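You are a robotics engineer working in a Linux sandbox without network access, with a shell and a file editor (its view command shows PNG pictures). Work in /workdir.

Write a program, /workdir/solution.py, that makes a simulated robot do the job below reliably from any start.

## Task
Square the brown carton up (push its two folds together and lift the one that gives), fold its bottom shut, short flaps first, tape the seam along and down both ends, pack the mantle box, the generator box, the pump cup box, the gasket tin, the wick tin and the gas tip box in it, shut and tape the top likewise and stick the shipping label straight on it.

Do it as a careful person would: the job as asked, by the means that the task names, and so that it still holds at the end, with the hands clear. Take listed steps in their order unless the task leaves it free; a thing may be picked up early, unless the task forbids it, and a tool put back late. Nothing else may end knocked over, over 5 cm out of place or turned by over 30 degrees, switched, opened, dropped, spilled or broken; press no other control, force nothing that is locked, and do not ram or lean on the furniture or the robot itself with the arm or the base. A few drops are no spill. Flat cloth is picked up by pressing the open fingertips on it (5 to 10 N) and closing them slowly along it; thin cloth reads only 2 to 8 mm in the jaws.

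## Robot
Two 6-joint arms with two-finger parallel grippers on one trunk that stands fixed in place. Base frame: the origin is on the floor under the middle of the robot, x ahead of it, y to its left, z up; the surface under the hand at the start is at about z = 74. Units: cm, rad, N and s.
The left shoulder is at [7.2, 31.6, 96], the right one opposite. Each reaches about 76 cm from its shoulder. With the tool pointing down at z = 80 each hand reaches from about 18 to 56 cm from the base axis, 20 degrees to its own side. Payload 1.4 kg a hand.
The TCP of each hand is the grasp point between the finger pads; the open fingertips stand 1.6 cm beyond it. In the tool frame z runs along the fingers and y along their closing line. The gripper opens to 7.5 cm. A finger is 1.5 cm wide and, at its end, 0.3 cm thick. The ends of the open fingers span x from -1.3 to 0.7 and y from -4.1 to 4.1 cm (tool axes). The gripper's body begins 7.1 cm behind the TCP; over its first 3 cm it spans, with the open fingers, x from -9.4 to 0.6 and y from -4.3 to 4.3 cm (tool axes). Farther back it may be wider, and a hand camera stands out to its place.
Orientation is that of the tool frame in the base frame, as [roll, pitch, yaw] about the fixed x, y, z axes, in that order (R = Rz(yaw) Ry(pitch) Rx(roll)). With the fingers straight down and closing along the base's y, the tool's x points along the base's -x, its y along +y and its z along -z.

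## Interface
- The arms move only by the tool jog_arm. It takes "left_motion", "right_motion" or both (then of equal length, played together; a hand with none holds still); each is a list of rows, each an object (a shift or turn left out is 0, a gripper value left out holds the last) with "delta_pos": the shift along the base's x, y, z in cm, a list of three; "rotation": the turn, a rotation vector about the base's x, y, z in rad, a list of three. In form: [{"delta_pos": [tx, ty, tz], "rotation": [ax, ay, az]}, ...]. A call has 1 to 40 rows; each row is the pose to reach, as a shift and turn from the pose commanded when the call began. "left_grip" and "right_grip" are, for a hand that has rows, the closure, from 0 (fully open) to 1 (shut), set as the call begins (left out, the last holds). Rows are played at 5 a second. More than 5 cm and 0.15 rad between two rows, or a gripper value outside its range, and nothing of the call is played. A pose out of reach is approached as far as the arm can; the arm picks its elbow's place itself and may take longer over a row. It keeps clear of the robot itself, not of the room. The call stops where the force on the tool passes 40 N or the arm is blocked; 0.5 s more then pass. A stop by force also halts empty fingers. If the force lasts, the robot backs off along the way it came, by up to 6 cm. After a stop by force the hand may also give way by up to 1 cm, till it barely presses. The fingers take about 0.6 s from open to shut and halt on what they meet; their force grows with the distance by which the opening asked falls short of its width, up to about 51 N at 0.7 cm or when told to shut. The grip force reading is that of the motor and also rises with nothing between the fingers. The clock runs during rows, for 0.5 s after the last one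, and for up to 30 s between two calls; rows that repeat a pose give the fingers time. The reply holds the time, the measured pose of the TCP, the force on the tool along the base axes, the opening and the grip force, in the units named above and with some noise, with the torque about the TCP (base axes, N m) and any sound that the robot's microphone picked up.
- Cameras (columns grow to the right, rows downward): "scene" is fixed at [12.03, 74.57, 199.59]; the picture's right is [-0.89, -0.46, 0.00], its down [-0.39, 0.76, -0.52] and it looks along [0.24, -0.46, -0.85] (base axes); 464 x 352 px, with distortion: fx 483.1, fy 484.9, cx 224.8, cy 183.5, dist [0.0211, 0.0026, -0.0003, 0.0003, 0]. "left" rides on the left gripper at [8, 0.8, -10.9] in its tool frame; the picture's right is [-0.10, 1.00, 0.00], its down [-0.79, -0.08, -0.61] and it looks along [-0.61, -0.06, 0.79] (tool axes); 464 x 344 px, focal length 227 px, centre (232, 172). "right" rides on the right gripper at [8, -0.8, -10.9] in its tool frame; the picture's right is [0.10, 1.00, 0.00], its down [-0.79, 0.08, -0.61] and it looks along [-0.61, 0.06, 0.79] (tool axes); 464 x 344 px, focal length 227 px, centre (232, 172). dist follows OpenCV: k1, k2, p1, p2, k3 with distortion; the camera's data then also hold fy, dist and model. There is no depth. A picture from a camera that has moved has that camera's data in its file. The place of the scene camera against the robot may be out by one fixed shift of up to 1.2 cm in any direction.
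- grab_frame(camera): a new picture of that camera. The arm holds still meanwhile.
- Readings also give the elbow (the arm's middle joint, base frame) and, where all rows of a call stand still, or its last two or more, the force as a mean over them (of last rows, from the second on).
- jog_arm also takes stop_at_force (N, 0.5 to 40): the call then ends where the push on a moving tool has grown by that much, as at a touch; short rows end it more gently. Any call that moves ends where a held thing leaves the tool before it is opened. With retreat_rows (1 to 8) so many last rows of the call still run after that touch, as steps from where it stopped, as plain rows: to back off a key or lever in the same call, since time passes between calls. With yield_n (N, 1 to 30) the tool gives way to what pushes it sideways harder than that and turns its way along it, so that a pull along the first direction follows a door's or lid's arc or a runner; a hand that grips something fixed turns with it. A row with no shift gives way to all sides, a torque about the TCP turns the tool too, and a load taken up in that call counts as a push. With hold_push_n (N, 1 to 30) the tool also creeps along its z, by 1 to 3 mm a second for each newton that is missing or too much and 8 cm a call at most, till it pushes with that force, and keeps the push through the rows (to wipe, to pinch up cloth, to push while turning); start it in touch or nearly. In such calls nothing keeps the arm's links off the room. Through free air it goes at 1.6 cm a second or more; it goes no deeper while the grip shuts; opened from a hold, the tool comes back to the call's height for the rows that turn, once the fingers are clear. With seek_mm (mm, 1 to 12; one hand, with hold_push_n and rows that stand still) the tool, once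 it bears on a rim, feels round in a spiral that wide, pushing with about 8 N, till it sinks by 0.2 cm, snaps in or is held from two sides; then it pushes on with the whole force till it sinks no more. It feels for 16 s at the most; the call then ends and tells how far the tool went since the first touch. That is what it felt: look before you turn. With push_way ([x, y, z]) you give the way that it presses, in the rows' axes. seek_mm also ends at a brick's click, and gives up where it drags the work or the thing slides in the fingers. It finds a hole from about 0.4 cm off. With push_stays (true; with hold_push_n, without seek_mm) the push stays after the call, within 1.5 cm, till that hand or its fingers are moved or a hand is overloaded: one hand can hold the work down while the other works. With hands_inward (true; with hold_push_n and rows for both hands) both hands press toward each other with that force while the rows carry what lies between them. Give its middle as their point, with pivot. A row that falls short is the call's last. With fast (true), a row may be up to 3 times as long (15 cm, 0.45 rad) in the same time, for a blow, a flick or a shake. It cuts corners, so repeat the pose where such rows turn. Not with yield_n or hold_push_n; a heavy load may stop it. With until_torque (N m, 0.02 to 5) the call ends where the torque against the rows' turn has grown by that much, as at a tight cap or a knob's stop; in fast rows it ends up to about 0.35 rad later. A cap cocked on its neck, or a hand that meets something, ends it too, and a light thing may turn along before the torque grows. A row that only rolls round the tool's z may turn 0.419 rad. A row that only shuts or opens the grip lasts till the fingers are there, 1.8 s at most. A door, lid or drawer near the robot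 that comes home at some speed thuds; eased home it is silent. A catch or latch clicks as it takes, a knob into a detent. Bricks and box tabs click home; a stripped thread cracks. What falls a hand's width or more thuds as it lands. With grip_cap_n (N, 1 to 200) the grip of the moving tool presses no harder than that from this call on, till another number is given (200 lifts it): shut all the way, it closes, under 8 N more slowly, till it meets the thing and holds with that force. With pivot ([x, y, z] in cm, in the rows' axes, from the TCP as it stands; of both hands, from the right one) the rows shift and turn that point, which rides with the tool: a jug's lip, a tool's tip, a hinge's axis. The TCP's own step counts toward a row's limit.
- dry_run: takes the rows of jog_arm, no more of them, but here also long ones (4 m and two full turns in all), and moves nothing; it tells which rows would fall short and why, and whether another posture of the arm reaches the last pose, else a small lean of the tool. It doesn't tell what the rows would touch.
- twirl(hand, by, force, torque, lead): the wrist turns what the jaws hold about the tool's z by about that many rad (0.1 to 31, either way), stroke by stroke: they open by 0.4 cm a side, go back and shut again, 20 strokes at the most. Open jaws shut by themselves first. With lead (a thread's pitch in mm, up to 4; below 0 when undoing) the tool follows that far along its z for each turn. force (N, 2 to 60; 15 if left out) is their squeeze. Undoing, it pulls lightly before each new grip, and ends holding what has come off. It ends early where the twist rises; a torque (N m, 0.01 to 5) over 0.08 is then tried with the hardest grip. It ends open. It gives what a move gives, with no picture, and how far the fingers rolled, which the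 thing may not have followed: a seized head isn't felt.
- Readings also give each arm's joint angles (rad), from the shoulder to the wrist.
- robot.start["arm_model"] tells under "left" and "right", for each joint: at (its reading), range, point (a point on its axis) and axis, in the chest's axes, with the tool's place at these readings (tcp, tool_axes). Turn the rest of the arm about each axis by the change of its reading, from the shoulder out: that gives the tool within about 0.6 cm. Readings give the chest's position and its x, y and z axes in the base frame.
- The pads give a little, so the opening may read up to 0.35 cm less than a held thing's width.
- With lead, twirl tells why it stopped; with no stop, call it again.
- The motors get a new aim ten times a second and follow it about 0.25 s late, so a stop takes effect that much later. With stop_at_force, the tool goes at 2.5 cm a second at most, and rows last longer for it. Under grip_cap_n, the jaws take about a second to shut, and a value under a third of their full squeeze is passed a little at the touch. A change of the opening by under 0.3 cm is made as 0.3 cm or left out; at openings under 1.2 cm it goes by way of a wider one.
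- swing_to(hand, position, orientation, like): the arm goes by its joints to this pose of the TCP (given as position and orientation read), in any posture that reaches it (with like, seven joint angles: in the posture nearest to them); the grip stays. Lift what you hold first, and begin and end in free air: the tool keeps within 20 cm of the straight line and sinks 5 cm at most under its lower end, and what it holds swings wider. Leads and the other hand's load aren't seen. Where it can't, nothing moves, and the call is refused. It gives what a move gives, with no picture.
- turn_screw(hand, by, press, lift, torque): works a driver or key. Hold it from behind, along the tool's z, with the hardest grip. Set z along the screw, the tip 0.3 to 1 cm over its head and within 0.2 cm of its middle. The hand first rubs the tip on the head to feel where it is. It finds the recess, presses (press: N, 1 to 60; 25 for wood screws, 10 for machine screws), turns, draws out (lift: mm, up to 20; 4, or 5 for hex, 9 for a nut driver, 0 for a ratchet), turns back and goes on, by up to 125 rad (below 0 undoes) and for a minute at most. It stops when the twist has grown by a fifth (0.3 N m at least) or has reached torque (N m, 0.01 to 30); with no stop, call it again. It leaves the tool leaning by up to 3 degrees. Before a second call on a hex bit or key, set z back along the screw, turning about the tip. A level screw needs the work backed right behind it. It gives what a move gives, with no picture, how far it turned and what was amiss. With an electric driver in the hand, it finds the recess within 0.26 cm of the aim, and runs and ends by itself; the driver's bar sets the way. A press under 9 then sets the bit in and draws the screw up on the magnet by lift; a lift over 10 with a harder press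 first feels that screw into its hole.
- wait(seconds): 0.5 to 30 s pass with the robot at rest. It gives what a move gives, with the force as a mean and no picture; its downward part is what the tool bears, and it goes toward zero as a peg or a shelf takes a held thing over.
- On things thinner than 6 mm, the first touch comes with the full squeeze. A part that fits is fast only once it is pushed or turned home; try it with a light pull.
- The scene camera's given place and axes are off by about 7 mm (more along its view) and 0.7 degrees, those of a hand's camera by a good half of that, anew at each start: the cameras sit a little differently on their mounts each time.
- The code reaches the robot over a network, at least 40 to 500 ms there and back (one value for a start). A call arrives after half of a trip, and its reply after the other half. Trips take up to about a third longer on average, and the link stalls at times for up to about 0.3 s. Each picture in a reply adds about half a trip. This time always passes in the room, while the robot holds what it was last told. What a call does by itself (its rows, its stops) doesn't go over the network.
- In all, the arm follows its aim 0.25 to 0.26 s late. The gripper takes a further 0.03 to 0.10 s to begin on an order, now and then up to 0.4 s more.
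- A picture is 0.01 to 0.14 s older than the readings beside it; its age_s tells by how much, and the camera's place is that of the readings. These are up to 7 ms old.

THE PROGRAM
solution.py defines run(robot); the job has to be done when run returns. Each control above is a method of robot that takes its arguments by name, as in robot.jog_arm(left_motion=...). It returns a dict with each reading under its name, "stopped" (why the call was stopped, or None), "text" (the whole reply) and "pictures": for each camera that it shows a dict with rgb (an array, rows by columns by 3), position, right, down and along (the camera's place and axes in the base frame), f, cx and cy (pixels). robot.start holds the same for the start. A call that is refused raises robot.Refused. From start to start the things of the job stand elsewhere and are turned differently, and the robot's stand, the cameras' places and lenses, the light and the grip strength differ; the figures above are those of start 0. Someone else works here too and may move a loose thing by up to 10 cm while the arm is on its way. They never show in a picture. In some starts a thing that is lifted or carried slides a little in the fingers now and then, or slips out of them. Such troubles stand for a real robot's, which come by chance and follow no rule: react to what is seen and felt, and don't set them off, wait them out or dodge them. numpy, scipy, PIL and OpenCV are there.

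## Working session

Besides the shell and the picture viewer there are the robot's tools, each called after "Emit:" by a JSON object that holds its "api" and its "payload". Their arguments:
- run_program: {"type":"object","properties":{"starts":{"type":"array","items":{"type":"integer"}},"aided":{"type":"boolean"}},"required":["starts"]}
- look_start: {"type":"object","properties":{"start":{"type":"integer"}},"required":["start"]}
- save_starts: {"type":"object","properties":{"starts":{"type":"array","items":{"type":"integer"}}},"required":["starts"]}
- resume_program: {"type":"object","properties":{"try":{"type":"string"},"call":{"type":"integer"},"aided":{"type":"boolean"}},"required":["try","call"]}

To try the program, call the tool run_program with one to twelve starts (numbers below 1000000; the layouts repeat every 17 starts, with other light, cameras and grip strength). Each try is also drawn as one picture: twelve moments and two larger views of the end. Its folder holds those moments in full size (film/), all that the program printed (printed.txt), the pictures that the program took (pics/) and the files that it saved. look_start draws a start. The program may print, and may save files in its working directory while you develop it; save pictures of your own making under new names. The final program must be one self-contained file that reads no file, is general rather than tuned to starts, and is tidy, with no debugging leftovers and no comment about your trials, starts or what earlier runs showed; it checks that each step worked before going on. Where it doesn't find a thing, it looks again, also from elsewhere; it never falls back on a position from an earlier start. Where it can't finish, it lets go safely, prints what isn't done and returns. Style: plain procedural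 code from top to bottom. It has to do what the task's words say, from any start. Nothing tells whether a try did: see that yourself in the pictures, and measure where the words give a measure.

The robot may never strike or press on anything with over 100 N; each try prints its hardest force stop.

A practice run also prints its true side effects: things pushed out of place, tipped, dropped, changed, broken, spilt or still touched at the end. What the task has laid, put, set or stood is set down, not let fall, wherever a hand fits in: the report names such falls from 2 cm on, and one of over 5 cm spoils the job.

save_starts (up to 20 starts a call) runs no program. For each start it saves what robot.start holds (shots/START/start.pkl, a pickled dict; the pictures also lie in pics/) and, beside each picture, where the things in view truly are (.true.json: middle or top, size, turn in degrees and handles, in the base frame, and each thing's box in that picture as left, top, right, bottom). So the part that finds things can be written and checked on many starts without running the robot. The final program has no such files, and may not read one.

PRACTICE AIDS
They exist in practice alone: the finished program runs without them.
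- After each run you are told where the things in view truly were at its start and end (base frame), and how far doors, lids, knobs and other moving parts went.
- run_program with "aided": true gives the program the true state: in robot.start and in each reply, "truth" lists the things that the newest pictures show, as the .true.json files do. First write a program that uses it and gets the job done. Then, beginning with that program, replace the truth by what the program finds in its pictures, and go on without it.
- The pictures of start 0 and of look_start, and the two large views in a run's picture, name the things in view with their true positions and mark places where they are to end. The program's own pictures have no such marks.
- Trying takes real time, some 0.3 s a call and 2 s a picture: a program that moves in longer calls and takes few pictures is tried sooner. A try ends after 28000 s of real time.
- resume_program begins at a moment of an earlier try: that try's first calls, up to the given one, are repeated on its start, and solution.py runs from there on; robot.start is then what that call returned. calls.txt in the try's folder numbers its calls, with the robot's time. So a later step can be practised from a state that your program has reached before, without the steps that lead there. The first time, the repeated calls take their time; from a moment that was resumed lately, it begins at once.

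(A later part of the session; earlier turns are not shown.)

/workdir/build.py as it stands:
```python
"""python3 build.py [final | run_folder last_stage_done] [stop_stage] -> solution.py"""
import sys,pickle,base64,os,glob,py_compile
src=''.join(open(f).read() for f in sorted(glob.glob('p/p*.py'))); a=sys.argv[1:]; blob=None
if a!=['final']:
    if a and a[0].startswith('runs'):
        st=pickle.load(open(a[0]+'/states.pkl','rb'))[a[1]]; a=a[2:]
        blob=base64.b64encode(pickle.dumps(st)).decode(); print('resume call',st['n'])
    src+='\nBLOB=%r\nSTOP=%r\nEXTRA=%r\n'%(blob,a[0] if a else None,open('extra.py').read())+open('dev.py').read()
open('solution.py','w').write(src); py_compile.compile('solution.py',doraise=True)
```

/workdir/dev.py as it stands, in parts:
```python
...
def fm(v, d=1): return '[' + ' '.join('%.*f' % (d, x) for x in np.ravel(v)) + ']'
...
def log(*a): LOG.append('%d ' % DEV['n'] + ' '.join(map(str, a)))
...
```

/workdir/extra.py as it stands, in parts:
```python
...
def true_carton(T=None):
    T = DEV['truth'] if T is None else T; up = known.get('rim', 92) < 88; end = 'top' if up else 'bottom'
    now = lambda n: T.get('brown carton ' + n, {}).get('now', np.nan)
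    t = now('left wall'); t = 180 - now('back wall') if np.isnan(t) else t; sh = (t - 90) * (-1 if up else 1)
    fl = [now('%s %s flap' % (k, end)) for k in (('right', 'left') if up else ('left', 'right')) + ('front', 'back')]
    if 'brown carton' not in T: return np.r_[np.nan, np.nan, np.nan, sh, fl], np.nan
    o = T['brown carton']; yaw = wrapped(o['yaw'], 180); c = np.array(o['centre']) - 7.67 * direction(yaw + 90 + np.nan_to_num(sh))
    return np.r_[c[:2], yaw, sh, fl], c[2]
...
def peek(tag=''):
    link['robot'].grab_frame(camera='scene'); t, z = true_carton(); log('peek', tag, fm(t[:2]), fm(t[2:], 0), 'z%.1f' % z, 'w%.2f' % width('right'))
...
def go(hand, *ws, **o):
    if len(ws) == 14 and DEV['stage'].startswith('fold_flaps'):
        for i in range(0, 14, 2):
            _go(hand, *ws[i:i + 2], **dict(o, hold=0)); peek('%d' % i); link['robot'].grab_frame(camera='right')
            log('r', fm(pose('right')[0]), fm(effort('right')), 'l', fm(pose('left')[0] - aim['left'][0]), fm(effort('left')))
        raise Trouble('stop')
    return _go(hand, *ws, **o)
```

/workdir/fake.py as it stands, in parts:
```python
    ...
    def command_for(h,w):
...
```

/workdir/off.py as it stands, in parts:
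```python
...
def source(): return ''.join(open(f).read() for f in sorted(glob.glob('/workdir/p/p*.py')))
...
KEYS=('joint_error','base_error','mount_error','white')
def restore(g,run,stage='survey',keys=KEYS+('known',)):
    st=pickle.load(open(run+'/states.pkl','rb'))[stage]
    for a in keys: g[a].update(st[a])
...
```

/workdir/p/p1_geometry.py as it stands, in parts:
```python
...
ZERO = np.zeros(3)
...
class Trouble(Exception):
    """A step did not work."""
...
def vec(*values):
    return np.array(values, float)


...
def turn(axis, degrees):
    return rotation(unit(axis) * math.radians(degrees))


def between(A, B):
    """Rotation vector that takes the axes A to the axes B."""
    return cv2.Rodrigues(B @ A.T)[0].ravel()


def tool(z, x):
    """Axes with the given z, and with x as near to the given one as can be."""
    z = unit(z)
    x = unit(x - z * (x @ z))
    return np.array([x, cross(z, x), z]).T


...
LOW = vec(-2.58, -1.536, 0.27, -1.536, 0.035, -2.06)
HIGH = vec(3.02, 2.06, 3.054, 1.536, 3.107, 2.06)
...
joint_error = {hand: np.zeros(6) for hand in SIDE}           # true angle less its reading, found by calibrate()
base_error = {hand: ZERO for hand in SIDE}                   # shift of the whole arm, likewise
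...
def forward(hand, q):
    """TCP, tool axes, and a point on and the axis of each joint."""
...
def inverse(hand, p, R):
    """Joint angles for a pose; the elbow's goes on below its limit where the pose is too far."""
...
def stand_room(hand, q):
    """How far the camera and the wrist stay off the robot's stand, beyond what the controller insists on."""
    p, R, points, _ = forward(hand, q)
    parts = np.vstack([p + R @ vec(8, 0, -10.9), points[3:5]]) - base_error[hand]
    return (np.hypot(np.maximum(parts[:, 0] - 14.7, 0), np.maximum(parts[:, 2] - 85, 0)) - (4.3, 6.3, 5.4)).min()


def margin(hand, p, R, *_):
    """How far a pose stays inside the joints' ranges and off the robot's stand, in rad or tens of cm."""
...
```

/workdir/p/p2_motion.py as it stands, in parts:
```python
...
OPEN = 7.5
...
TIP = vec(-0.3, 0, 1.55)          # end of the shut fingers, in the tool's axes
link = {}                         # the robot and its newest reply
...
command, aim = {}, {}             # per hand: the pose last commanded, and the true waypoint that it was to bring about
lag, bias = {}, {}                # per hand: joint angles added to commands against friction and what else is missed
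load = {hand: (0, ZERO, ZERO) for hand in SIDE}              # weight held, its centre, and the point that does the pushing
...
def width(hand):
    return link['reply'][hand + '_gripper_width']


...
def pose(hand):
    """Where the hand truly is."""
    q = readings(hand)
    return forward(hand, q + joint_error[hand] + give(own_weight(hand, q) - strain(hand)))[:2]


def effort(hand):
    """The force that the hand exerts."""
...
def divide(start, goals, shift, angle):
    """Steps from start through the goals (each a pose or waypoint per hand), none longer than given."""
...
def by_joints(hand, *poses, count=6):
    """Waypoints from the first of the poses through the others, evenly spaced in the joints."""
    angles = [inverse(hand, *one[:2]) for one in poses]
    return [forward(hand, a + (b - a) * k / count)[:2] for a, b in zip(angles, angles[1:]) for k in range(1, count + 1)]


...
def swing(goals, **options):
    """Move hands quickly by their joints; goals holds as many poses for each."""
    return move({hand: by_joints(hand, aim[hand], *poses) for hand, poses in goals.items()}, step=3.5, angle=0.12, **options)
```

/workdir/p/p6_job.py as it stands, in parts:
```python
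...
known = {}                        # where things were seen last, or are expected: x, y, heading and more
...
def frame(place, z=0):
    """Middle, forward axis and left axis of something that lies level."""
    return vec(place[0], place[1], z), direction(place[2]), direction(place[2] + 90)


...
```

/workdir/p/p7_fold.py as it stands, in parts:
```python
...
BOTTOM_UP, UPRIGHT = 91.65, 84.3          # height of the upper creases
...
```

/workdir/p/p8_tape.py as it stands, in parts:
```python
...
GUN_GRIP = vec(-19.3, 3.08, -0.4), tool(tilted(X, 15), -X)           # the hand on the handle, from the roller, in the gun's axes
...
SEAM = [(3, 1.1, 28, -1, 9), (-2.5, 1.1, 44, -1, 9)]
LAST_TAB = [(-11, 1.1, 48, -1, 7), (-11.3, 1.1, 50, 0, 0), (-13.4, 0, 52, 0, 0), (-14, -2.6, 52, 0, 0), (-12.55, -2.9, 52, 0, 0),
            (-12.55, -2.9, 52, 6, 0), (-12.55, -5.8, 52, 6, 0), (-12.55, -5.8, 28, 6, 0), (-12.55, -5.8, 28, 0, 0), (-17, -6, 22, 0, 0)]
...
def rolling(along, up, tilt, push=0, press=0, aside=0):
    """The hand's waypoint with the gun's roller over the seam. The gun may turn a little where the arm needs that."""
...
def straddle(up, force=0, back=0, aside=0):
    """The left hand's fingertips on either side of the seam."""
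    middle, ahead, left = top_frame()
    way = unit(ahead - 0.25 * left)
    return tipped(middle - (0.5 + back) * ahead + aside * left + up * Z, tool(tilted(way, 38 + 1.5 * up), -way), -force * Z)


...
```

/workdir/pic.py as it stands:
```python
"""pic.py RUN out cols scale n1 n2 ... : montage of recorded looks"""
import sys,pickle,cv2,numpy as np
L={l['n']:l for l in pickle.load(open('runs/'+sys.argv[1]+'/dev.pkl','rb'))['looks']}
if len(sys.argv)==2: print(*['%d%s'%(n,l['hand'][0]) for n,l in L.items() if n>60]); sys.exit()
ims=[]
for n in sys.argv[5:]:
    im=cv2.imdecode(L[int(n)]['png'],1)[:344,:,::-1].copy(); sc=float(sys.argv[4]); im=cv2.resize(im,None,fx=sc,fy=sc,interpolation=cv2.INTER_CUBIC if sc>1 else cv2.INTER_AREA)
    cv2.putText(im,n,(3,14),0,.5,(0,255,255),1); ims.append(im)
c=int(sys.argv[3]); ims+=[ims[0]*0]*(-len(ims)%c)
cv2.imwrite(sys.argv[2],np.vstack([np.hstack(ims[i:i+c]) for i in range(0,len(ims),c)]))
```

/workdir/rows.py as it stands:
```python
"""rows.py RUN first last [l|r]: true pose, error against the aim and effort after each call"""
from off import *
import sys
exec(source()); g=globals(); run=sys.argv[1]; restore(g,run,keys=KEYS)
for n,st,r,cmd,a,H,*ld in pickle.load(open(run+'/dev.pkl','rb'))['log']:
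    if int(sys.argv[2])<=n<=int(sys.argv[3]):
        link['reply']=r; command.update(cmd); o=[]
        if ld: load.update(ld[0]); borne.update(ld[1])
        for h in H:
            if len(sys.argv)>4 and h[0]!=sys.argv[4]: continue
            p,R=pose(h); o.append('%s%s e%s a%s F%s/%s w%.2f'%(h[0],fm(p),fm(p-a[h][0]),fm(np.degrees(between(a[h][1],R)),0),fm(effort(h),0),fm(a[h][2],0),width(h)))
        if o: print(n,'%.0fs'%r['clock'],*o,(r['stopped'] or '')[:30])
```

Emit:
{"api": "resume_program", "payload": {"try": "runs/127_start6", "call": 79, "aided": true}}

```text
start 6: the program ran to its end; ended at 181 s after 23 calls; force stops 0; side effects: or carton right is still touched; or carton left bottom is still touched; or carton front bottom is still touched; picture: runs/128_start6/film.png
truly, at the start (base frame, cm): mantle box middle [57.3, 40.2, 76.7], turned -99.0 degrees; brown carton inside top [39.3, 7.7, 81.8], turned -93.0 degrees; generator box middle [35.9, 42.5, 76.4], turned -99.0 degrees; pump cup box middle [55.9, 29.8, 76.6], turned -95.0 degrees; gasket tin middle [46.9, 42.1, 76.4], turned -100.0 degrees; wick tin middle [45.5, 31.1, 76.8], turned -95.0 degrees; gas tip box middle [34.5, 31.6, 76.5], turned -95.0 degrees; shipping label middle [44.4, -46.3, 82.7], turned -88.0 degrees; brown carton back bottom flap middle [34.2, -7.1, 75.1], turned to 0.0 degrees (shut 90.0, open 0.0); brown carton front bottom flap middle [34.9, 7.9, 74.2], turned to 0.0 degrees (shut 90.0, open 0.0); brown carton left bottom flap middle [35.4, 11.4, 74.8], turned to 0.0 degrees (shut 90.0, open 0.0); brown carton back wall middle [43.0, -7.5, 75.1], turned to 178.0 degrees (shut 90.0, open 0.0); brown carton left wall middle [43.9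, 11.0, 74.8], turned to 2.0 degrees (shut 90.0, open 0.0); brown carton back top flap middle [51.9, -7.9, 75.1], turned to 0.0 degrees (shut 90.0, open 0.0); order board middle [45.7, 36.7, 74.6], turned -97.0 degrees; brown carton front top flap middle [52.6, 7.1, 74.2], turned to 0.0 degrees (shut 90.0, open 0.0)
truly, at the end (base frame, cm): brown carton middle [40.2, 1.8, 86.6], turned -173.0 degrees; mantle box middle [57.3, 40.2, 76.7], turned -99.0 degrees; brown carton inside top [41.0, -5.8, 91.1], turned -173.0 degrees; generator box middle [35.9, 42.5, 76.4], turned -99.0 degrees; pump cup box middle [55.9, 29.8, 76.6], turned -95.0 degrees; gasket tin middle [46.9, 42.1, 76.4], turned -100.0 degrees; wick tin middle [45.5, 31.1, 76.8], turned -95.0 degrees; gas tip box middle [34.5, 31.6, 76.5], turned -95.0 degrees; shipping label middle [44.4, -46.3, 82.7], turned -88.0 degrees; brown carton left bottom flap middle [48.9, -4.8, 88.9], turned to 129.1 degrees (shut 90.0, open 0.0); brown carton right wall middle [29.6, -7.2, 86.6], turned to 87.4 degrees (shut 90.0, open 0.0); brown carton right bottom flap middle [29.5, -7.1, 95.1], turned to -1.3 degrees (shut 90.0, open 0.0); brown carton left wall middle [51.8, -4.6, 86.6], turned to 87.4 degrees (shut 90.0, open 0.0); brown carton front bottom flap middle [40.2, 1.9, 95.5], turned to -1.5 degrees (shut 90.0, open 0.0); brown carton back wall middle [41.3, -13.5, 86.6], turned to 92.6 degrees (shut 90.0, open 0.0); brown carton left top flap middle [51.9, -4.6, 78.2], turned to -1.2 degrees (shut 90.0, open 0.0)
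truly, parts that move: brown carton back bottom flap turns from 90 (shut) to 0 (open) degrees: 0 at the start, -11.4 to 0 on the way, -4 at the end; brown carton front bottom flap turns from 90 (shut) to 0 (open) degrees: 0 at the start, -1.5 to 0.1 on the way, -1.5 at the end; brown carton left bottom flap turns from 90 (shut) to 0 (open) degrees: 0 at the start, -0.8 to 129.1 on the way, 129.1 at the end; brown carton back wall turns from 90 (shut) to 0 (open) degrees: 178 at the start, 45 to 178 on the way, 92.6 at the end; brown carton left wall turns from 90 (shut) to 0 (open) degrees: 2 at the start, 2 to 135 on the way, 87.4 at the end; brown carton back top flap turns from 90 (shut) to 0 (open) degrees: 0 at the start, -1.5 to 0 on the way, -0.9 at the end; brown carton front top flap turns from 90 (shut) to 0 (open) degrees: 0 at the start, 0 to 2.1 on the way, 0.5 at the end; brown carton left top flap turns from 90 (shut) to 0 (open) degrees: 0 at the start, -1.6 to 0 on the way, -1.2 at the end
FAILED fold_flaps 102 Trouble('stop') go:67 < fold_far_flap:1112 < w:5 < <lambda>:1173 < fold_flaps:1177
```

```bash
cd /workdir; cat runs/128_start6/log.txt
```

```text
79 -- true_up
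79 -- fold_flaps
79 > fold_far_flap 
83 peek 0 [41.1 -6.1] [7 -2 -1 -1 0 -4] z86.6 w0.00
84 r [28.4 -8.6 91.0] [1.0 0.5 -0.8] l [0.2 -0.3 0.7] [-0.2 -0.2 -6.9]
86 peek 2 [41.1 -6.1] [7 -2 15 -1 0 -4] z86.6 w0.00
87 r [28.4 -8.6 91.0] [0.9 0.5 -0.8] l [0.8 -0.3 1.1] [-2.2 0.4 -6.5]
89 peek 4 [41.1 -6.2] [7 -2 36 -1 0 -4] z86.6 w0.00
90 r [28.4 -8.5 91.1] [1.0 0.5 -0.9] l [0.4 -0.3 1.2] [0.1 -0.3 -5.9]
92 peek 6 [40.7 -6.1] [7 -3 53 -1 -0 -4] z86.6 w0.00
93 r [28.4 -8.5 91.0] [0.9 0.4 -0.7] l [0.8 -0.2 0.2] [-1.6 0.2 -5.3]
95 peek 8 [40.7 -6.1] [7 -3 53 -1 -0 -4] z86.6 w0.00
96 r [28.4 -8.5 91.0] [0.9 0.4 -0.7] l [1.8 -0.3 1.6] [-1.7 -0.3 -7.3]
98 peek 10 [40.8 -5.9] [7 -2 102 -1 -2 -4] z86.6 w0.00
99 r [28.4 -8.5 91.0] [0.9 0.4 -0.6] l [1.3 -0.4 0.3] [-1.1 -0.3 -7.7]
101 peek 12 [40.8 -5.8] [7 -3 129 -1 -2 nan] z86.6 w0.00
102 r [28.4 -8.4 91.0] [0.8 0.3 -0.4] l [-0.1 0.3 -0.8] [0.6 -0.9 -8.1]
102 FAILED Trouble('stop')
```

```bash
cd /workdir; cp v/extra_base.py extra.py; python3 pic.py 127_start9 | cut -c1-300; grep -h "gun .12.7 -5.4" runs/127_start*/log.txt | cut -c1-160; for s in 0 2 3 5 8 9 10; do n=$(grep -m1 -- '-- lay_tape' runs/127_start$s/log.txt | cut -d' ' -f1); python3 rows.py runs/127_start$s $((n+3)) $((n+5)) l; done
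```

```text
69l 70r 78l 79r 85l 86r 92l 93r 108l 109r 124l 125r 133l 134r 140l 141r 147l 148r 150r 152r 165s 166r 168s 169r 173s 174r 179s 180r 190l 191r 199l 200r 209l 210r 212l 213r 215l 216r
166 gun [12.7 -5.4 4.0]rip est [13.5 0.5 -4.5] 7 true [13.5 -0.4 -4.3] 8 F [-6 -1 -0] [40.9 -6.3] [11 1 90 90 90 90]
431 gun [12.7 -5.4 4.0]rip est [13.1 0.4 -5.0] 5 true [13.1 -0.4 -4.7] 6 F [-7 -1 -0] [43.3 -5.2] [12 -0 90 90 90 90]
166 gun [12.7 -5.4 4.0] est [13.2 0.2 -5.2] 6 true [12.9 -0.5 -4.7] 7 F [-6 -1 0] [41.8 -7.1] [11 1 90 90 90 90]
409 gun [12.7 -5.4 4.0]rip est [13.3 0.4 -4.5] 6 true [12.8 -0.1 -4.0] 6 F [-5 -1 0] [42.1 -5.2] [10 -1 90 90 90 90]
166 gun [12.7 -5.4 4.0]rip est [13.4 0.6 -5.0] 6 true [12.6 -0.4 -4.9] 6 F [-7 -1 -0] [40.6 -7.3] [11 -0 90 90 90 90]
385 gun [12.7 -5.4 4.0]rip est [13.5 0.8 -5.0] 6 true [13.0 -0.8 -5.0] 5 F [-8 -1 -1] [42.7 -5.7] [9 0 90 90 90 90]
166 gun [12.7 -5.4 4.0]rip est [12.6 0.5 -5.6] 4 true [12.5 -0.4 -5.6] 5 F [-6 -1 0] [40.9 -7.0] [10 1 90 90 90 90]
401 gun [12.7 -5.4 4.0]rip est [13.0 0.7 -4.6] 5 true [12.8 -0.3 -4.3] 6 F [-6 -1 -0] [42.1 -5.4] [11 -1 90 90 90 90]
166 gun [12.7 -5.4 4.0]rip est [12.7 0.3 -4.9] 4 true [12.4 -0.6 -4.4] 5 F [-6 -1 -1] [40.7 -7.3] [12 0 90 90 90 90]
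385 gun [12.7 -5.4 4.0]rip est [13.0 0.7 -4.0] 5 true [12.7 -0.3 -3.9] 5 F [-5 -0 -1] [41.7 -5.5] [14 -0 90 90 90 90]
166 gun [12.7 -5.4 4.0] est [12.4 0.6 -4.6] 4 true [12.1 -0.9 -4.4] 4 F [-6 -1 0] [40.9 -7.6] [10 0 89 89 81 79]
159 361s l[38.5 -6.2 95.1] e[0.2 -0.5 0.8] a[-2 -1 0] F[1 -1 -8]/[0 0 -6] w7.50 
160 363s l[38.4 -5.4 94.1] e[0.1 0.3 -0.2] a[1 -0 1] F[1 -1 -8]/[0 0 -7] w2.98 
161 365s l[38.5 -5.5 93.6] e[0.2 0.3 0.6] a[0 -1 1] F[2 -2 -16]/[0 0 -13] w2.94 
159 364s l[40.1 -6.3 94.7] e[0.2 -0.2 0.4] a[-0 -1 0] F[0 -1 -8]/[0 0 -6] w7.50 
160 365s l[40.1 -5.7 94.1] e[0.3 0.4 -0.2] a[1 -0 1] F[-0 -1 -8]/[0 0 -7] w3.00 
161 367s l[40.3 -5.7 93.6] e[0.4 0.4 0.6] a[1 -1 1] F[-0 -1 -14]/[0 0 -13] w2.98 
159 374s l[39.1 -6.8 94.9] e[0.1 -0.2 0.6] a[-1 -1 0] F[1 -0 -9]/[0 0 -6] w7.48 
160 376s l[39.0 -6.4 94.0] e[0.0 0.2 -0.3] a[1 0 1] F[-0 -0 -8]/[0 0 -7] w3.06 
161 378s l[39.1 -6.5 93.7] e[0.1 0.2 0.7] a[0 -1 1] F[1 -1 -15]/[0 0 -13] w3.03 
159 356s l[39.6 -6.6 94.9] e[0.2 -0.3 0.6] a[-1 -1 0] F[0 -0 -8]/[0 0 -6] w7.49 
160 357s l[39.5 -5.9 94.1] e[0.2 0.4 -0.2] a[0 -0 1] F[-0 -0 -7]/[0 0 -7] w2.95 
161 359s l[39.7 -6.0 93.5] e[0.3 0.3 0.4] a[1 -1 1] F[0 -1 -14]/[0 0 -13] w2.92 
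159 382s l[39.3 -7.0 94.7] e[0.2 -0.4 0.5] a[-1 -1 0] F[1 -1 -8]/[0 0 -6] w7.49 
160 384s l[39.4 -6.4 93.9] e[0.3 0.2 -0.4] a[1 -0 1] F[-0 -1 -8]/[0 0 -7] w3.06 
161 386s l[39.5 -6.3 93.5] e[0.4 0.3 0.5] a[0 -2 1] F[1 -1 -15]/[0 0 -13] w3.00 
159 382s l[39.7 -6.8 94.7] e[0.1 -0.4 0.4] a[-1 -1 0] F[1 -1 -8]/[0 0 -6] w7.49 
160 384s l[39.7 -6.2 94.1] e[0.1 0.2 -0.2] a[1 -0 1] F[0 -1 -8]/[0 0 -7] w3.12 
161 386s l[39.8 -6.4 94.3] e[0.2 0.0 1.2] a[-0 -3 0] F[2 -3 -19]/[0 0 -13] w3.08 
159 417s l[39.9 -6.9 95.0] e[0.3 -0.3 0.7] a[-1 -2 1] F[1 -1 -9]/[0 0 -6] w7.50 
160 419s l[39.9 -6.4 94.1] e[0.3 0.2 -0.2] a[0 -1 1] F[0 -1 -8]/[0 0 -7] w3.01 
161 421s l[40.0 -6.4 93.8] e[0.4 0.2 0.7] a[0 -2 1] F[1 -1 -16]/[0 0 -13] w2.98 
```

```bash
cd /workdir; python3 pic.py 127_start9 t0.png 3 1 147 148 165 166 168 169
```

```text
(no output)
```

View /workdir/t0.png

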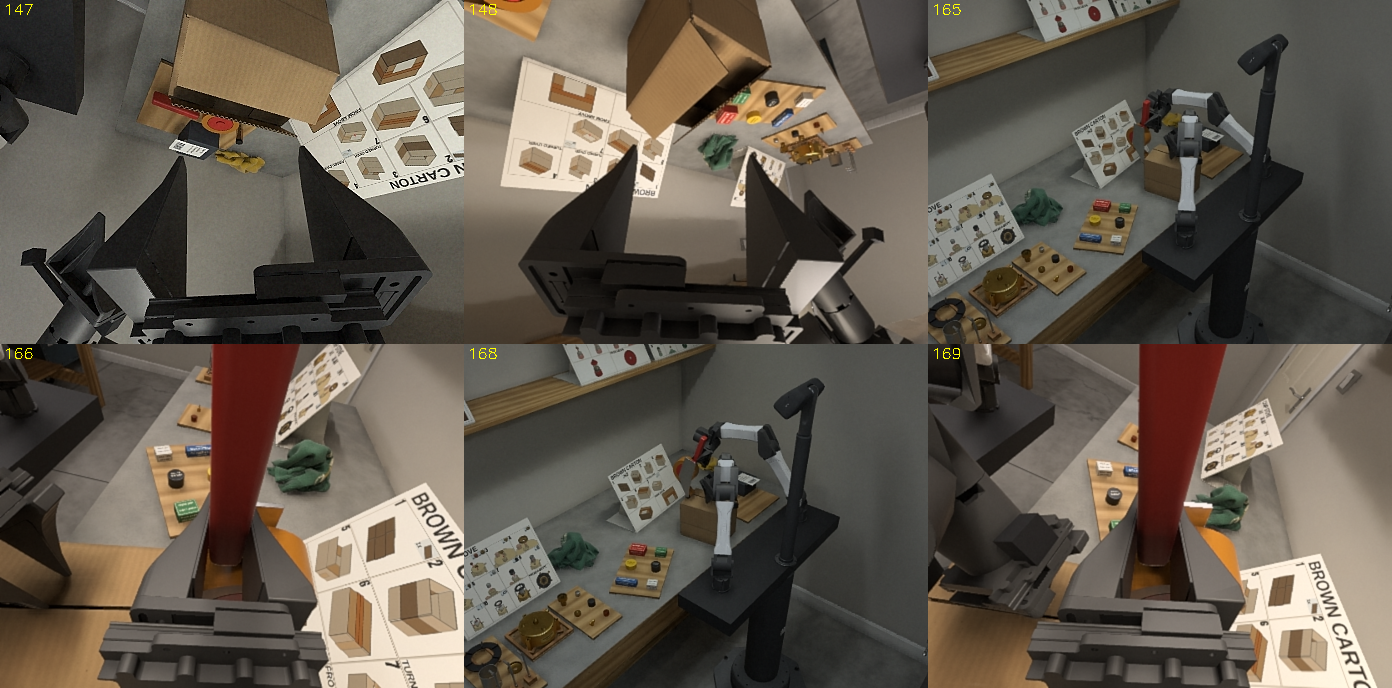

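```bash
cd /workdir; cat >> extra.py <<'E'
def hold_flaps():
    def pk(t):
        peek(t); m, A, L = frame(true_carton()[0], 92); p, R = pose('left'); M = np.array([A, L, Z]); log('  tip', fm(M @ (p + R @ TIP - m)), fm(M @ effort('left')), width('left'))
    swing({'left': [straddle(10)]}, jaws={'left': OPEN})
    go('left', straddle(5.5)); pk('5.5')
    go('left', straddle(4), step=0.5); pk('4')
    go('left', straddle(3, 1), step=0.5); pk('3')
    go('left', straddle(2.1, 3.5), step=0.5); pk('2')
    go('left', straddle(1.3, 6), step=0.5); pk('1.3')
    go('left', straddle(1.3, 7), jaws=5, hold=4); pk('w5')
    go('left', straddle(1.3, 7), jaws=3, hold=4); pk('w3')
    go('left', straddle(0, 13), hold=1); pk('0')
    raise Trouble('stop')
E
python3 build.py runs/127_start9 take_gun
```

```text
resume call 156
```

Emit:
{"api": "resume_program", "payload": {"try": "runs/127_start9", "call": 156, "aided": true}}

```text
start 9: the program ran to its end; ended at 394 s after 17 calls; force stops 0; side effects: or gun is still touched; or carton back bottom is still touched; or carton front bottom is still touched; picture: runs/129_start9/film.png
truly, at the start (base frame, cm): brown carton middle [40.9, 0.1, 74.2], turned -94.0 degrees; mantle box middle [55.2, 25.6, 76.7], turned -152.0 degrees; brown carton inside top [36.4, 0.4, 81.8], turned -94.0 degrees; generator box middle [44.0, 43.9, 76.4], turned -152.0 degrees; pump cup box middle [46.2, 20.3, 76.6], turned -148.0 degrees; gasket tin middle [50.4, 34.9, 76.4], turned -152.0 degrees; wick tin middle [40.9, 29.4, 76.8], turned -148.0 degrees; gas tip box middle [34.5, 38.4, 76.5], turned -147.0 degrees; shipping label middle [47.5, -49.8, 82.7], turned -90.0 degrees; brown carton back bottom flap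 middle [31.1, -14.3, 75.1], turned to 0.0 degrees (shut 90.0, open 0.0); brown carton front bottom flap middle [32.0, 0.7, 74.2], turned to 0.0 degrees (shut 90.0, open 0.0); brown carton left bottom flap middle [32.6, 4.2, 74.8], turned to 0.0 degrees (shut 90.0, open 0.0); brown carton back wall middle [39.9, -14.8, 75.1], turned to 178.0 degrees (shut 90.0, open 0.0); order board middle [45.4, 32.6, 74.6], turned -150.0 degrees; brown carton left wall middle [41.1, 3.6, 74.8], turned to 2.0 degrees (shut 90.0, open 0.0); brown carton back top flap middle [48.8, -15.4, 75.1], turned to 0.0 degrees (shut 90.0, open 0.0)
truly, at the end (base frame, cm): brown carton middle [39.6, 0.2, 86.6], turned -170.0 degrees; mantle box middle [55.2, 25.6, 76.7], turned -152.0 degrees; generator box middle [44.0, 43.9, 76.4], turned -152.0 degrees; pump cup box middle [46.2, 20.3, 76.6], turned -148.0 degrees; gasket tin middle [50.4, 34.9, 76.4], turned -152.0 degrees; wick tin middle [40.9, 29.4, 76.8], turned -148.0 degrees; gas tip box middle [34.5, 38.4, 76.5], turned -147.0 degrees; shipping label middle [47.5, -49.8, 82.7], turned -90.0 degrees; brown carton front bottom flap middle [40.3, -3.5, 91.7], turned to 90.3 degrees (shut 90.0, open 0.0); brown carton back bottom flap middle [41.8, -11.1, 91.7], turned to 90.3 degrees (shut 90.0, open 0.0); red tape gun middle [47.6, -34.5, 89.3], turned -1.0 degrees; brown carton left bottom flap middle [48.3, -6.1, 91.3], turned to 90.1 degrees (shut 90.0, open 0.0); brown carton back wall middle [42.4, -14.9, 86.6], turned to 89.5 degrees (shut 90.0, open 0.0); brown carton right wall middle [30.0, -9.3, 86.6], turned to 90.5 degrees (shut 90.0, open 0.0); brown carton left wall middle [52.0, -5.4, 86.6], turned to 90.5 degrees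 (shut 90.0, open 0.0); packing tool board middle [48.0, -41.3, 74.6], turned -90.0 degrees
truly, parts that move: brown carton back bottom flap turns from 90 (shut) to 0 (open) degrees: 0 at the start, -9.2 to 90.3 on the way, 90.3 at the end; brown carton front bottom flap turns from 90 (shut) to 0 (open) degrees: 0 at the start, -0.1 to 90.3 on the way, 90.3 at the end; brown carton left bottom flap turns from 90 (shut) to 0 (open) degrees: 0 at the start, 0 to 168.8 on the way, 90.1 at the end; brown carton back wall turns from 90 (shut) to 0 (open) degrees: 178 at the start, 45 to 178 on the way, 89.5 at the end; brown carton left wall turns from 90 (shut) to 0 (open) degrees: 2 at the start, 2 to 135 on the way, 90.5 at the end; brown carton back top flap turns from 90 (shut) to 0 (open) degrees: 0 at the start, -1.2 to 5.7 on the way, 0.6 at the end; brown carton left top flap turns from 90 (shut) to 0 (open) degrees: 0 at the start, -1.3 to 0 on the way, -1.1 at the end; brown carton front top flap turns from 90 (shut) to 0 (open) degrees: 0 at the start, -0.5 to 4.8 on the way, 1.8 at the end
FAILED lay_tape 173 Trouble('stop') hold_flaps:73 < lay_tape:1298
```

```bash
cd /workdir; cat runs/129_start9/log.txt; grep "^148 carton" runs/127_start9/log.txt
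```

```text
156 -- lay_tape
159 peek 5.5 [41.0 -6.7] [10 -0 89 nan 47 48] z86.6 w2.18
159   tip [-0.2 0.2 5.4] [0.6 -0.6 -1.6] 7.49
161 peek 4 [41.0 -6.7] [10 -0 89 nan 47 50] z86.6 w2.18
161   tip [-0.1 0.2 4.2] [0.7 -0.7 -1.9] 7.49
163 peek 3 [41.0 -6.7] [10 -0 89 nan 49 53] z86.6 w2.18
163   tip [-0.0 0.1 3.7] [0.6 -0.5 -2.9] 7.49
165 peek 2 [41.0 -6.7] [10 -0 89 nan 60 63] z86.6 w2.18
165   tip [0.1 0.1 2.5] [0.2 -0.5 -4.9] 7.49
167 peek 1.3 [41.0 -6.7] [10 -0 89 nan 71 69] z86.6 w2.18
167   tip [0.1 -0.2 1.9] [0.3 -0.8 -8.4] 7.49
169 peek w5 [41.1 -7.2] [10 -0 89 nan 76 80] z86.6 w2.18
169   tip [0.2 0.6 1.5] [-0.2 -0.5 -7.9] 4.99
171 peek w3 [41.0 -7.3] [10 0 89 nan 79 83] z86.6 w2.18
171   tip [0.3 1.1 1.3] [-0.0 -0.9 -7.9] 3.0
173 peek 0 [41.0 -7.3] [10 0 90 nan 90 90] z86.6 w2.18
173   tip [0.4 1.0 0.4] [0.1 -1.7 -15.1] 2.92
173 FAILED Trouble('stop')
148 carton [41.3 -6.4] [11 -1 90 93 45 46] 0.31 true [41.0 -6.7] [10 -0 89 88 47 48] z86.6
```

```bash
cd /workdir; cp v/extra_base.py extra.py; tail -12 runs/127_start8/log.txt | cut -c1-330; python3 rows.py runs/127_start8 392 398 r; cat off.py; cat fake_extra.py; cat fake.py
```

```text
360 > fold_flap 3
367 carton [41.7 -5.2] [13 -1 88 82 46 48] 0.29 true [41.8 -5.3] [14 -0 89 87 48 47] z79.2
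367 -- take_gun2
369 gun at [55.1 -36.4 -1.8] 0.68 [55.3 -36.3 78.1]
375 -- lay_tape2
385 gun [12.7 -5.4 4.0]rip est [13.0 0.7 -4.0] 5 true [12.7 -0.3 -3.9] 5 F [-5 -0 -1] [41.7 -5.5] [14 -0 90 90 90 90]
388 gun [9.0 1.1 15.0]rip est [8.9 0.3 1.2] 15 true [8.8 -0.1 1.0] 16 F [1 -0 -9] [41.7 -5.5] [14 -0 90 90 90 90]
393 gun [-2.5 1.1 44.0]rip est [-2.5 0.3 1.4] 44 true [-2.5 -0.2 1.1] 45 F [-1 -1 -8] [41.7 -5.5] [14 -0 90 90 90 90]
396 !  right hand out of reach, approached as far as the arm can: row 37 (row 37: the arm would meet the robot's body; short by 0.5 cm and 0.0 rad)
397 !  right hand out of reach, approached as far as the arm can: row 2 (row 2: the arm would meet the robot's body; short by 0.4 cm and 0.07 rad)
399 gun [-17.0 -6.0 22.0]rip est [-12.1 -0.3 -1.0] 58 true [-12.9 -0.7 -2.0] 54 F [56 93 -75] [41.7 -5.5] [14 -0 90 90 90 90]
399 FAILED Trouble('the tape is not cut')
396 1089s r[15.5 -11.9 96.8] e[-5.3 -2.1 -0.9] a[7 -27 3] F[2 1 -1]/[0 0 0] w2.18 
397 1090s r[15.8 -12.0 96.6] e[-5.0 -2.3 -1.1] a[9 -35 4] F[33 103 -75]/[0 0 0] w2.18 
"""offline access to a run"""
import glob,pickle,cv2,numpy as np,json,os
np.set_printoptions(precision=2,suppress=True,linewidth=170)
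def source(): return ''.join(open(f).read() for f in sorted(glob.glob('/workdir/p/p*.py')))
def folder(s): return glob.glob('/workdir/runs/11[234]_start%d'%s)[0]
KEYS=('joint_error','base_error','mount_error','white')
def restore(g,run,stage='survey',keys=KEYS+('known',)):
    st=pickle.load(open(run+'/states.pkl','rb'))[stage]
    for a in keys: g[a].update(st[a])
def looks(g,run,stage=None):
    L=[l for l in pickle.load(open(run+'/dev.pkl','rb'))['looks'] if stage in (None,l['stage'])]
    V=[dict(g['make_view'](l['hand'],dict(l['cam'],rgb=cv2.imdecode(l['png'],1)),l['w']>7),n=l['n'],truth=l['truth'],stage=l['stage']) for l in L if l['hand']!='scene']
    return V,{k:o for l in L for k,o in l['truth'].items()}
def surveyed(g,s,again=False):
    """views of survey s under the present calibration code (cached)"""
    f='/workdir/v/cal_%d.pkl'%s
    if again or not os.path.exists(f):
        for h in g['SIDE']:
            g['joint_error'][h]=np.zeros(6); g['mount_error'][h]=np.zeros(6); g['base_error'][h]=np.zeros(3); g['white'][h]=np.zeros(2); g['command'][h]=(np.zeros(3),np.eye(3))
        V,T=looks(g,folder(s)); keep=g['pose']; g['pose']=lambda h:(); g['calibrate'](V); g['pose']=keep; g['balance'](V)
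        pickle.dump({k:g[k] for k in KEYS},open(f,'wb'))
    for k,v in pickle.load(open(f,'rb')).items(): g[k].update(v)
    return looks(g,folder(s))
def fm(v,d=1): return '['+' '.join('%.*f'%(d,x) for x in np.ravel(v))+']'
def PEEK(*a): pass
_see=see_carton
def see_carton(*a,**k):
    r=_see(*a,**k)
    if DEV['stage']=='stand_up': known['carton'][3]=-10
    return r
def see_flap(side,expected): known['carton'][4+side]=expected; see_carton()

def _work(name):
    f=globals()[name]
    def w(side): globals()['WORK']=('far','near','left','right')[side]; f(side); globals()['WORK']=None
    globals()[name]=w
_work('fold_flap'); _work('crease_flap')
HELD.update(take_gun=2.18, lay_tape=2.18, put_gun=2.18)
def find_gun(*a): return known['gun'],.6
def find_label(*a): return known['label'],.6

NOCOL=('stand_up','tip_over','turn_up')
def best_fit(m,starts,*a,**k): return np.array(starts[len(starts)//2 if len(starts)>2 else 0],float),.6
_g=grasp
def grasp(n):
    r=_g(n); HELD['pack']=r[2]; p,R,_=r
    if GR and DEV.get('gn')!=n: DEV['gn']=n; GR.append('%s %.0f/%.0f'%(n[:4],np.degrees(np.arcsin(R[2,0]))*-1,np.degrees(np.arcsin(R[2,1]))))
    return r
GR=['']
_r=roll
def roll(p): _r(p); return {'rip','snap'}
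def roller(): return 13
_ff=fold_flaps
def fold_flaps():
    _ff(); known['carton'][0]+=1.4
STEPS[:]=[fold_flaps if f is _ff else f for f in STEPS]
"""python3 fake.py [from_stage:]to_stage starts... : IK / clearance check of the job on recorded layouts, with ideal perception"""
from off import *
import sys
src=source()+"\nBLOB=None\nSTOP=None\nEXTRA=''\n"+open('dev.py').read()
span=sys.argv[1].split(':'); S=list(map(int,sys.argv[2:])) or range(17)
for s in S:
    g={'__name__':'job'}; exec(src,g); G=type('G',(),{})(); G.__dict__=g; G.DEV['fake']=True
    f='v/known_%d.pkl'%s
    if not os.path.exists(f):
        V,T=surveyed(g,s); G.take_stock(V); pickle.dump(G.known,open(f,'wb'))
    for k,v in pickle.load(open('v/cal_%d.pkl'%s,'rb')).items(): g[k].update(v)
    G.known.update(pickle.load(open(f,'rb'))); worst={}
    class Robot:
        start={}
        def __init__(r):
            r.w={h:7.5 for h in G.SIDE}; r.q={h:G.SURVEY[-1] for h in G.SIDE}; r.c={h:G.forward(h,r.q[h])[:2] for h in G.SIDE}; r.start=r.reply()
        def reply(r): return dict({h+'_joint angles':np.insert(r.q[h],2,0) for h in G.SIDE},**{h+'_gripper_width':r.w[h] for h in G.SIDE},stopped=None,text='',clock=0)
        def jog_arm(r,**a):
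            H=[h for h in G.SIDE if h+'_motion' in a]; c0=dict(r.c); st=G.DEV['stage']
            for k in range(len(a[H[0]+'_motion'])):
                for h in H:
                    row=a[h+'_motion'][k]; r.c[h]=(c0[h][0]+row['delta_pos'],G.rotation(row['rotation'])@c0[h][1])
                    note(st,'stand',G.stand_room(h,G.inverse(h,*r.c[h])),h[0]+fm(r.c[h][0],0))
                note(st,'arms',G.clearance(r.c),fm(r.c['left'][0],0)+fm(r.c['right'][0],0))
            for h in H:
                q=G.inverse(h,*r.c[h]); r.q[h]=q-G.torques(h,q,r.c[h][1],G.aim[h][2])/G.STIFFNESS-G.lag[h]
                if h+'_grip' in a: r.w[h]=max(7.5*(1-a[h+'_grip']),g['HELD'].get(st.rstrip('2'),.27) if a[h+'_grip']>.99 else 0)
            return r.reply()
    def note(st,kind,v,info):
        if v>1: return
        f=sys._getframe(); N=[]
        while f.f_code.co_name!='run': N.append(f.f_code.co_name); f=f.f_back
        N=[n for n in N if n not in ('note','jog_arm','move','go','both','grip','command_for','<listcomp>','<dictcomp>','w','<lambda>')]
        st=st,'/'.join(n[:5] if n=='swing' else n for n in N[:1+(N[0]=='swing')][::-1])
        if v<worst.get((st,kind),(9,))[0]: worst[st,kind]=(v,info,G.DEV['n'])
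    cf=G.command_for
    def command_for(h,w):
        q=G.inverse(h,*w[:2]); m=np.minimum(q-G.LOW,G.HIGH-q); m[2]*=.25
        if 'carton' in G.known and 'rim' in G.known and G.DEV['stage'] not in g['NOCOL']:
            key=(tuple(G.known['carton']),G.known['rim'])
            if g.get('PK')!=key: g['PK']=key; g['PN']=G.carton_points(*key)
            if np.linalg.norm(w[0][:2]-key[0][:2])<36 and w[0][2]<key[1]+22:
                for part,(d,pan) in G.hand_room(h,*w[:2],*g['PN']).items():
                    if part not in ('fing','stalk') and pan!=g.get('WORK'): note(G.DEV['stage'],'box',d-.3,h[0]+' '+part+'-'+pan+fm(w[0],0))
        note(G.DEV['stage'],'ik',G.margin(h,*w),h[0]+fm(w[0],0)+('j%d'%(m.argmin()+1) if m.min()<G.margin(h,*w)+.08 else 'S')); return cf(h,w)
    g.update(command_for=command_for,HELD={},look=lambda h:{'hand':h},fit=lambda m,x,*a,**k:(np.array(x,float),.6),survey=lambda:None)
    g['NOCOL']=('stand_up',); exec(open('col.py').read(),g); exec(open('fake_extra.py').read(),g)
    G.STEPS[0]=lambda:None; G.STOP=span[-1]; out=[]; g['print']=lambda *a,**k:out.append(' '.join(map(str,a)))
    G.run(Robot()); names=[f.__name__ for f in G.STEPS]; names=[n+'2'*(n in names[:i]) for i,n in enumerate(names)]; i0=names.index(span[0]) if len(span)>1 and span[0] in names else 0
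    print(s,out[-1][:150],*(g['GR'] if 'pack' in sys.argv[1] else []),*['| %s %s %.2f %s'%(k[0][1]+'2'*k[0][0].endswith('2'),k[1],v[0],v[1]) for k,v in worst.items() if v[0]<{'box':.7,'ik':.01,'arms':.3,'stand':.2}[k[1]] and names.index(k[0][0])>=i0],flush=True)
```

```bash
cd /workdir; cat > t.py <<'E'
import pickle,glob,re,collections
C=collections.Counter(); ex={}
for f in sorted(glob.glob('runs/12[3-7]_start*/dev.pkl')):
    L=pickle.load(open(f,'rb'))['log']
    for i,(n,st,r,*_) in enumerate(L):
        for l in r['text'].split('\n'):
            if l and not l.startswith(('clock','left_','right_','chest')):
                k=re.sub(r'[-\d.]+','#',l)[:130]; C[k]+=1; ex.setdefault(k,[]).append((f[5:16],n,st,l))
for k,c in C.most_common(): print(c,ex[k][-1][:3],ex[k][-1][3][:330])
E
python3 t.py; sed -n 394,399p runs/127_start8/calls.txt | cut -c1-200
```

```text
3002 ('127_start9/', 214, 'turn_up') right joints allow a turn about the tool's z of: [2.793, -1.571]
2381 ('127_start9/', 214, 'turn_up') left joints allow a turn about the tool's z of: [1.396, -2.967]
49 ('124_start4/', 234, 'put_gun') stops so far: 1, the hardest at 40 N
30 ('127_start9/', 167, 'lay_tape') heard: rip
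21 ('127_start3/', 436, 'stick_label') stops so far: 1
17 ('127_start8/', 396, 'lay_tape2') heard: rip, rip
10 ('127_start5/', 406, 'lay_tape2') heard: rip, rip, rip, rip, rip
9 ('127_start8/', 386, 'lay_tape2') heard: rip, rip, rip
9 ('127_start9/', 178, 'lay_tape') heard: rip, snap
7 ('127_start5/', 402, 'lay_tape2') heard: rip, rip, rip, rip
4 ('127_start8/', 390, 'lay_tape2') heard: rip, rip, rip, rip, rip, rip
3 ('127_start9/', 171, 'lay_tape') heard: snap
3 ('127_start3/', 397, 'lay_tape2') heard: rip, snap, rip, snap
2 ('126_start4/', 335, 'fold_flaps2') stopped in row 3 (right hand): the held thing left the tool; the commanded pose is now the measured one
2 ('127_start3/', 415, 'take_label') the right forearm leant on something, up to 9 N
2 ('127_start8/', 397, 'lay_tape2') right hand out of reach, approached as far as the arm can: row 2 (row 2: the arm would meet the robot's body; short by 0.4 cm and 0.07 rad)
1 ('124_start4/', 136, 'fold_flaps') stopped in row 6 (right hand): the force on the tool passed its limit at 40 N (the readings are from after the stop); the commanded pose is now the measured one
1 ('127_start2/', 268, 'pack') stopped in row 7 (left hand): the held thing left the tool; the commanded pose is now the measured one
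1 ('127_start2/', 421, 'lay_tape2') heard: rip, rip, snap
1 ('127_start3/', 414, 'take_label') stopped in row 7 (right hand): the arm was blocked; the commanded pose is now the measured one
1 ('127_start5/', 413, 'lay_tape2') heard: rip, rip, snap, rip, snap
1 ('127_start9/', 206, 'turn_up') left hand out of reach, approached as far as the arm can: row 1 (row 1: the arm can't take that pose from this posture; short by 0.0 cm and 0.07 rad)
394 1078.2 s jog_arm
395 1080.9 s jog_arm
396 1089.2 s jog_arm
397 1090.4 s jog_arm
398 1090.7 s grab_frame
399 1091.1 s grab_frame
```

```bash
cd /workdir; cat > t.py <<'E'
from off import *
exec(source()); g=globals()
restore(g,'runs/127_start8','take_gun2',KEYS+('known','load','borne')); known['carton'][4:]=90
print(known['carton'],joint_error['right'],base_error['right'],load)
W=[rolling(*p) for p in SEAM[-1:]+LAST_TAB]
aim['right']=W[0]; lag['right']=np.zeros(6); bias['right']=np.zeros(6)
st=divide(aim,[{'right':w} for w in W[1:]],.5,.05)
for k,s in enumerate(st):
    w=s['right']; c=command_for('right',w); q=inverse('right',*c); p,R,pts,_=forward('right',q)
    if 28<k<50 and k%2==0: print(k+1,fm(w[0]),'m%.2f'%margin('right',*w),'stand %.2f'%stand_room('right',q),fm(p+R@vec(8,0,-10.9)-base_error['right']),fm(pts[3]-base_error['right']),fm(pts[4]-base_error['right']),fm(q,2))
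E
python3 t.py
```

```text
[41.68 -5.24 13.36 -0.69 90.   90.   90.   90.  ] [-0.   -0.01 -0.    0.03  0.01  0.01] [0.74 0.4  0.31] {'left': (0, array([0., 0., 0.]), array([0., 0., 0.])), 'right': (5, array([-5.22,  0.92,  0.99]), array([-18.75,  -3.08,   4.61]))}
31 [15.8 -11.7 99.0] m0.06 stand 9.56 [9.4 -23.6 105.4] [18.8 -28.7 106.1] [20.3 -28.6 98.9] [0.10 -0.38 2.80 0.52 0.04 0.78]
33 [15.6 -11.8 98.1] m0.06 stand 8.68 [9.4 -23.6 104.6] [19.5 -28.8 105.3] [20.2 -28.7 97.9] [0.09 -0.31 2.80 0.55 0.04 0.68]
35 [15.4 -12.0 97.2] m0.06 stand 7.97 [9.5 -23.7 103.8] [20.3 -28.8 104.5] [20.3 -28.8 97.1] [0.08 -0.24 2.79 0.59 0.04 0.58]
37 [15.3 -12.1 96.4] m0.06 stand 7.30 [9.6 -23.8 103.0] [21.2 -28.9 103.7] [20.4 -28.9 96.4] [0.07 -0.16 2.78 0.62 0.04 0.48]
39 [16.2 -11.9 96.2] m0.07 stand 7.64 [10.6 -23.6 102.8] [21.6 -28.5 103.6] [21.4 -28.6 96.2] [0.09 -0.13 2.77 0.53 0.04 0.56]
41 [16.7 -11.8 96.1] m0.07 stand 8.27 [11.1 -23.5 102.1] [22.0 -28.5 103.7] [22.4 -28.4 96.3] [0.09 -0.11 2.75 0.45 0.04 0.57]
43 [16.7 -11.8 96.1] m0.07 stand 9.15 [11.4 -23.5 101.2] [22.3 -28.6 104.0] [23.3 -28.5 96.7] [0.09 -0.12 2.74 0.38 0.04 0.53]
45 [16.7 -11.8 95.6] m0.07 stand 8.97 [11.5 -23.6 99.9] [22.5 -28.7 103.5] [23.6 -28.6 96.2] [0.08 -0.09 2.74 0.33 0.04 0.48]
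47 [16.7 -11.9 94.6] m0.07 stand 7.94 [11.4 -23.7 98.8] [22.7 -28.8 102.4] [23.5 -28.7 95.0] [0.07 -0.02 2.75 0.31 0.04 0.44]
49 [16.7 -11.9 93.6] m0.07 stand 7.27 [11.6 -23.7 97.7] [23.2 -28.8 101.3] [23.7 -28.8 94.0] [0.07 0.05 2.75 0.28 0.04 0.39]
```

```bash
cd /workdir; grep -l dry_run *.py; grep -h -B3 -A12 "dry_run" runs/115*/solution.py | tail -50
```

```text
e20.py
e6.py

BLOB=None
STOP=None
EXTRA="def scan():\n    rng=np.random.default_rng(1); out=[]; h='right'\n    go('left',(vec(25,45,105),tool(vec(.3,0,-1),-X)))\n    go(h,(vec(45,-15,92),tool(vec(1,.2,-.8),-Y)))\n    p0,R0=command[h]\n    while len(out)<110:\n        pitch,head,roll=rng.uniform(12,60),rng.uniform(-10,50),rng.choice([-90,90,0,-90,45,-45])+rng.uniform(-15,15)\n        z=tilted(direction(head),90-pitch); R=turn(z,roll)@tool(z,-Z); y,zz=rng.uniform(-22,4),rng.uniform(75,86)\n        xs=np.arange(46,22.5,-.6); ok=[min(np.minimum(q-LOW,HIGH-q))>.03 for q in (inverse(h,vec(x,y,zz),R) for x in xs)]\n        m=[margin(h,vec(x,y,zz),R) for x in xs]\n        if not any(o and a<-.2 for o,a in zip(ok,m)) or max(m)<.05: continue\n        xs=[x for x,o in zip(xs,ok) if o]\n        r=link['robot'].r.dry_run(right_motion=[{'delta_pos':(vec(x,y,zz)-p0).tolist(),'rotation':between(R0,R).tolist()} for x in xs])\n        out.append((xs,y,zz,R,r['text']))\n    pickle.dump(out,open('scan.pkl','wb'))\nSTEPS=[scan]\n"


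# ================= development harness =================
import pickle, base64, traceback, time
np.set_printoptions(precision=2, suppress=True, linewidth=170)
DEV = {'n': 0, 'log': [], 'looks': [], 'truth': {}, 'fake': False, 'stage': ''}
STATE = ['joint_error', 'base_error', 'mount_error', 'white', 'command', 'aim', 'lag', 'bias', 'load', 'borne', 'known']
def fm(v, d=1): return '[' + ' '.join('%.*f' % (d, x) for x in np.ravel(v)) + ']'
class Proxy:
    def __init__(s, robot): s.r = robot; s.start = robot.start; s.Refused = getattr(robot, 'Refused', Exception)
    def jog_arm(s, **a):
        r = s.r.jog_arm(**a); DEV['n'] += 1
```

```bash
cd /workdir; cat > extra.py <<'E'
def scan():
    rng=np.random.default_rng(1); out=[]; h='right'
    go('left',(vec(25,45,105),tool(vec(.3,0,-1),-X)))
    offset, axes = GUN_GRIP; load['right'] = (0, ZERO, ZERO)
    known['rim']=UPRIGHT; known['carton']=np.r_[44,-6,10,0,90,90,90,90.]
    go(h,*by_joints(h,aim[h],rolling(0,5,44)))
    p0,R0=command[h]
    while len(out)<90:
        known['rim']=rng.choice([UPRIGHT,UPRIGHT,BOTTOM_UP]); known['carton']=np.r_[48,rng.uniform(-9,-1),rng.uniform(4,20),0,90,90,90,90.]
        p,R,_=rolling(-14,rng.uniform(-6,1),rng.uniform(35,58)); R=turn(Z,rng.uniform(-5,5))@R
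        P=[p-d*X for d in np.arange(0,16,.4)]; P=[a for a in P if min(np.minimum(inverse(h,a,R)-LOW,HIGH-inverse(h,a,R)))>-.02]
        if len(P)<10: continue
        r=link['robot'].r.dry_run(right_motion=[{'delta_pos':(a-p0).tolist(),'rotation':between(R0,R).tolist()} for a in P])
        out.append((P,R,r['text']))
    pickle.dump(out,open('scan.pkl','wb'))
STEPS=[scan]
E
python3 build.py
```

```text
(no output)
```

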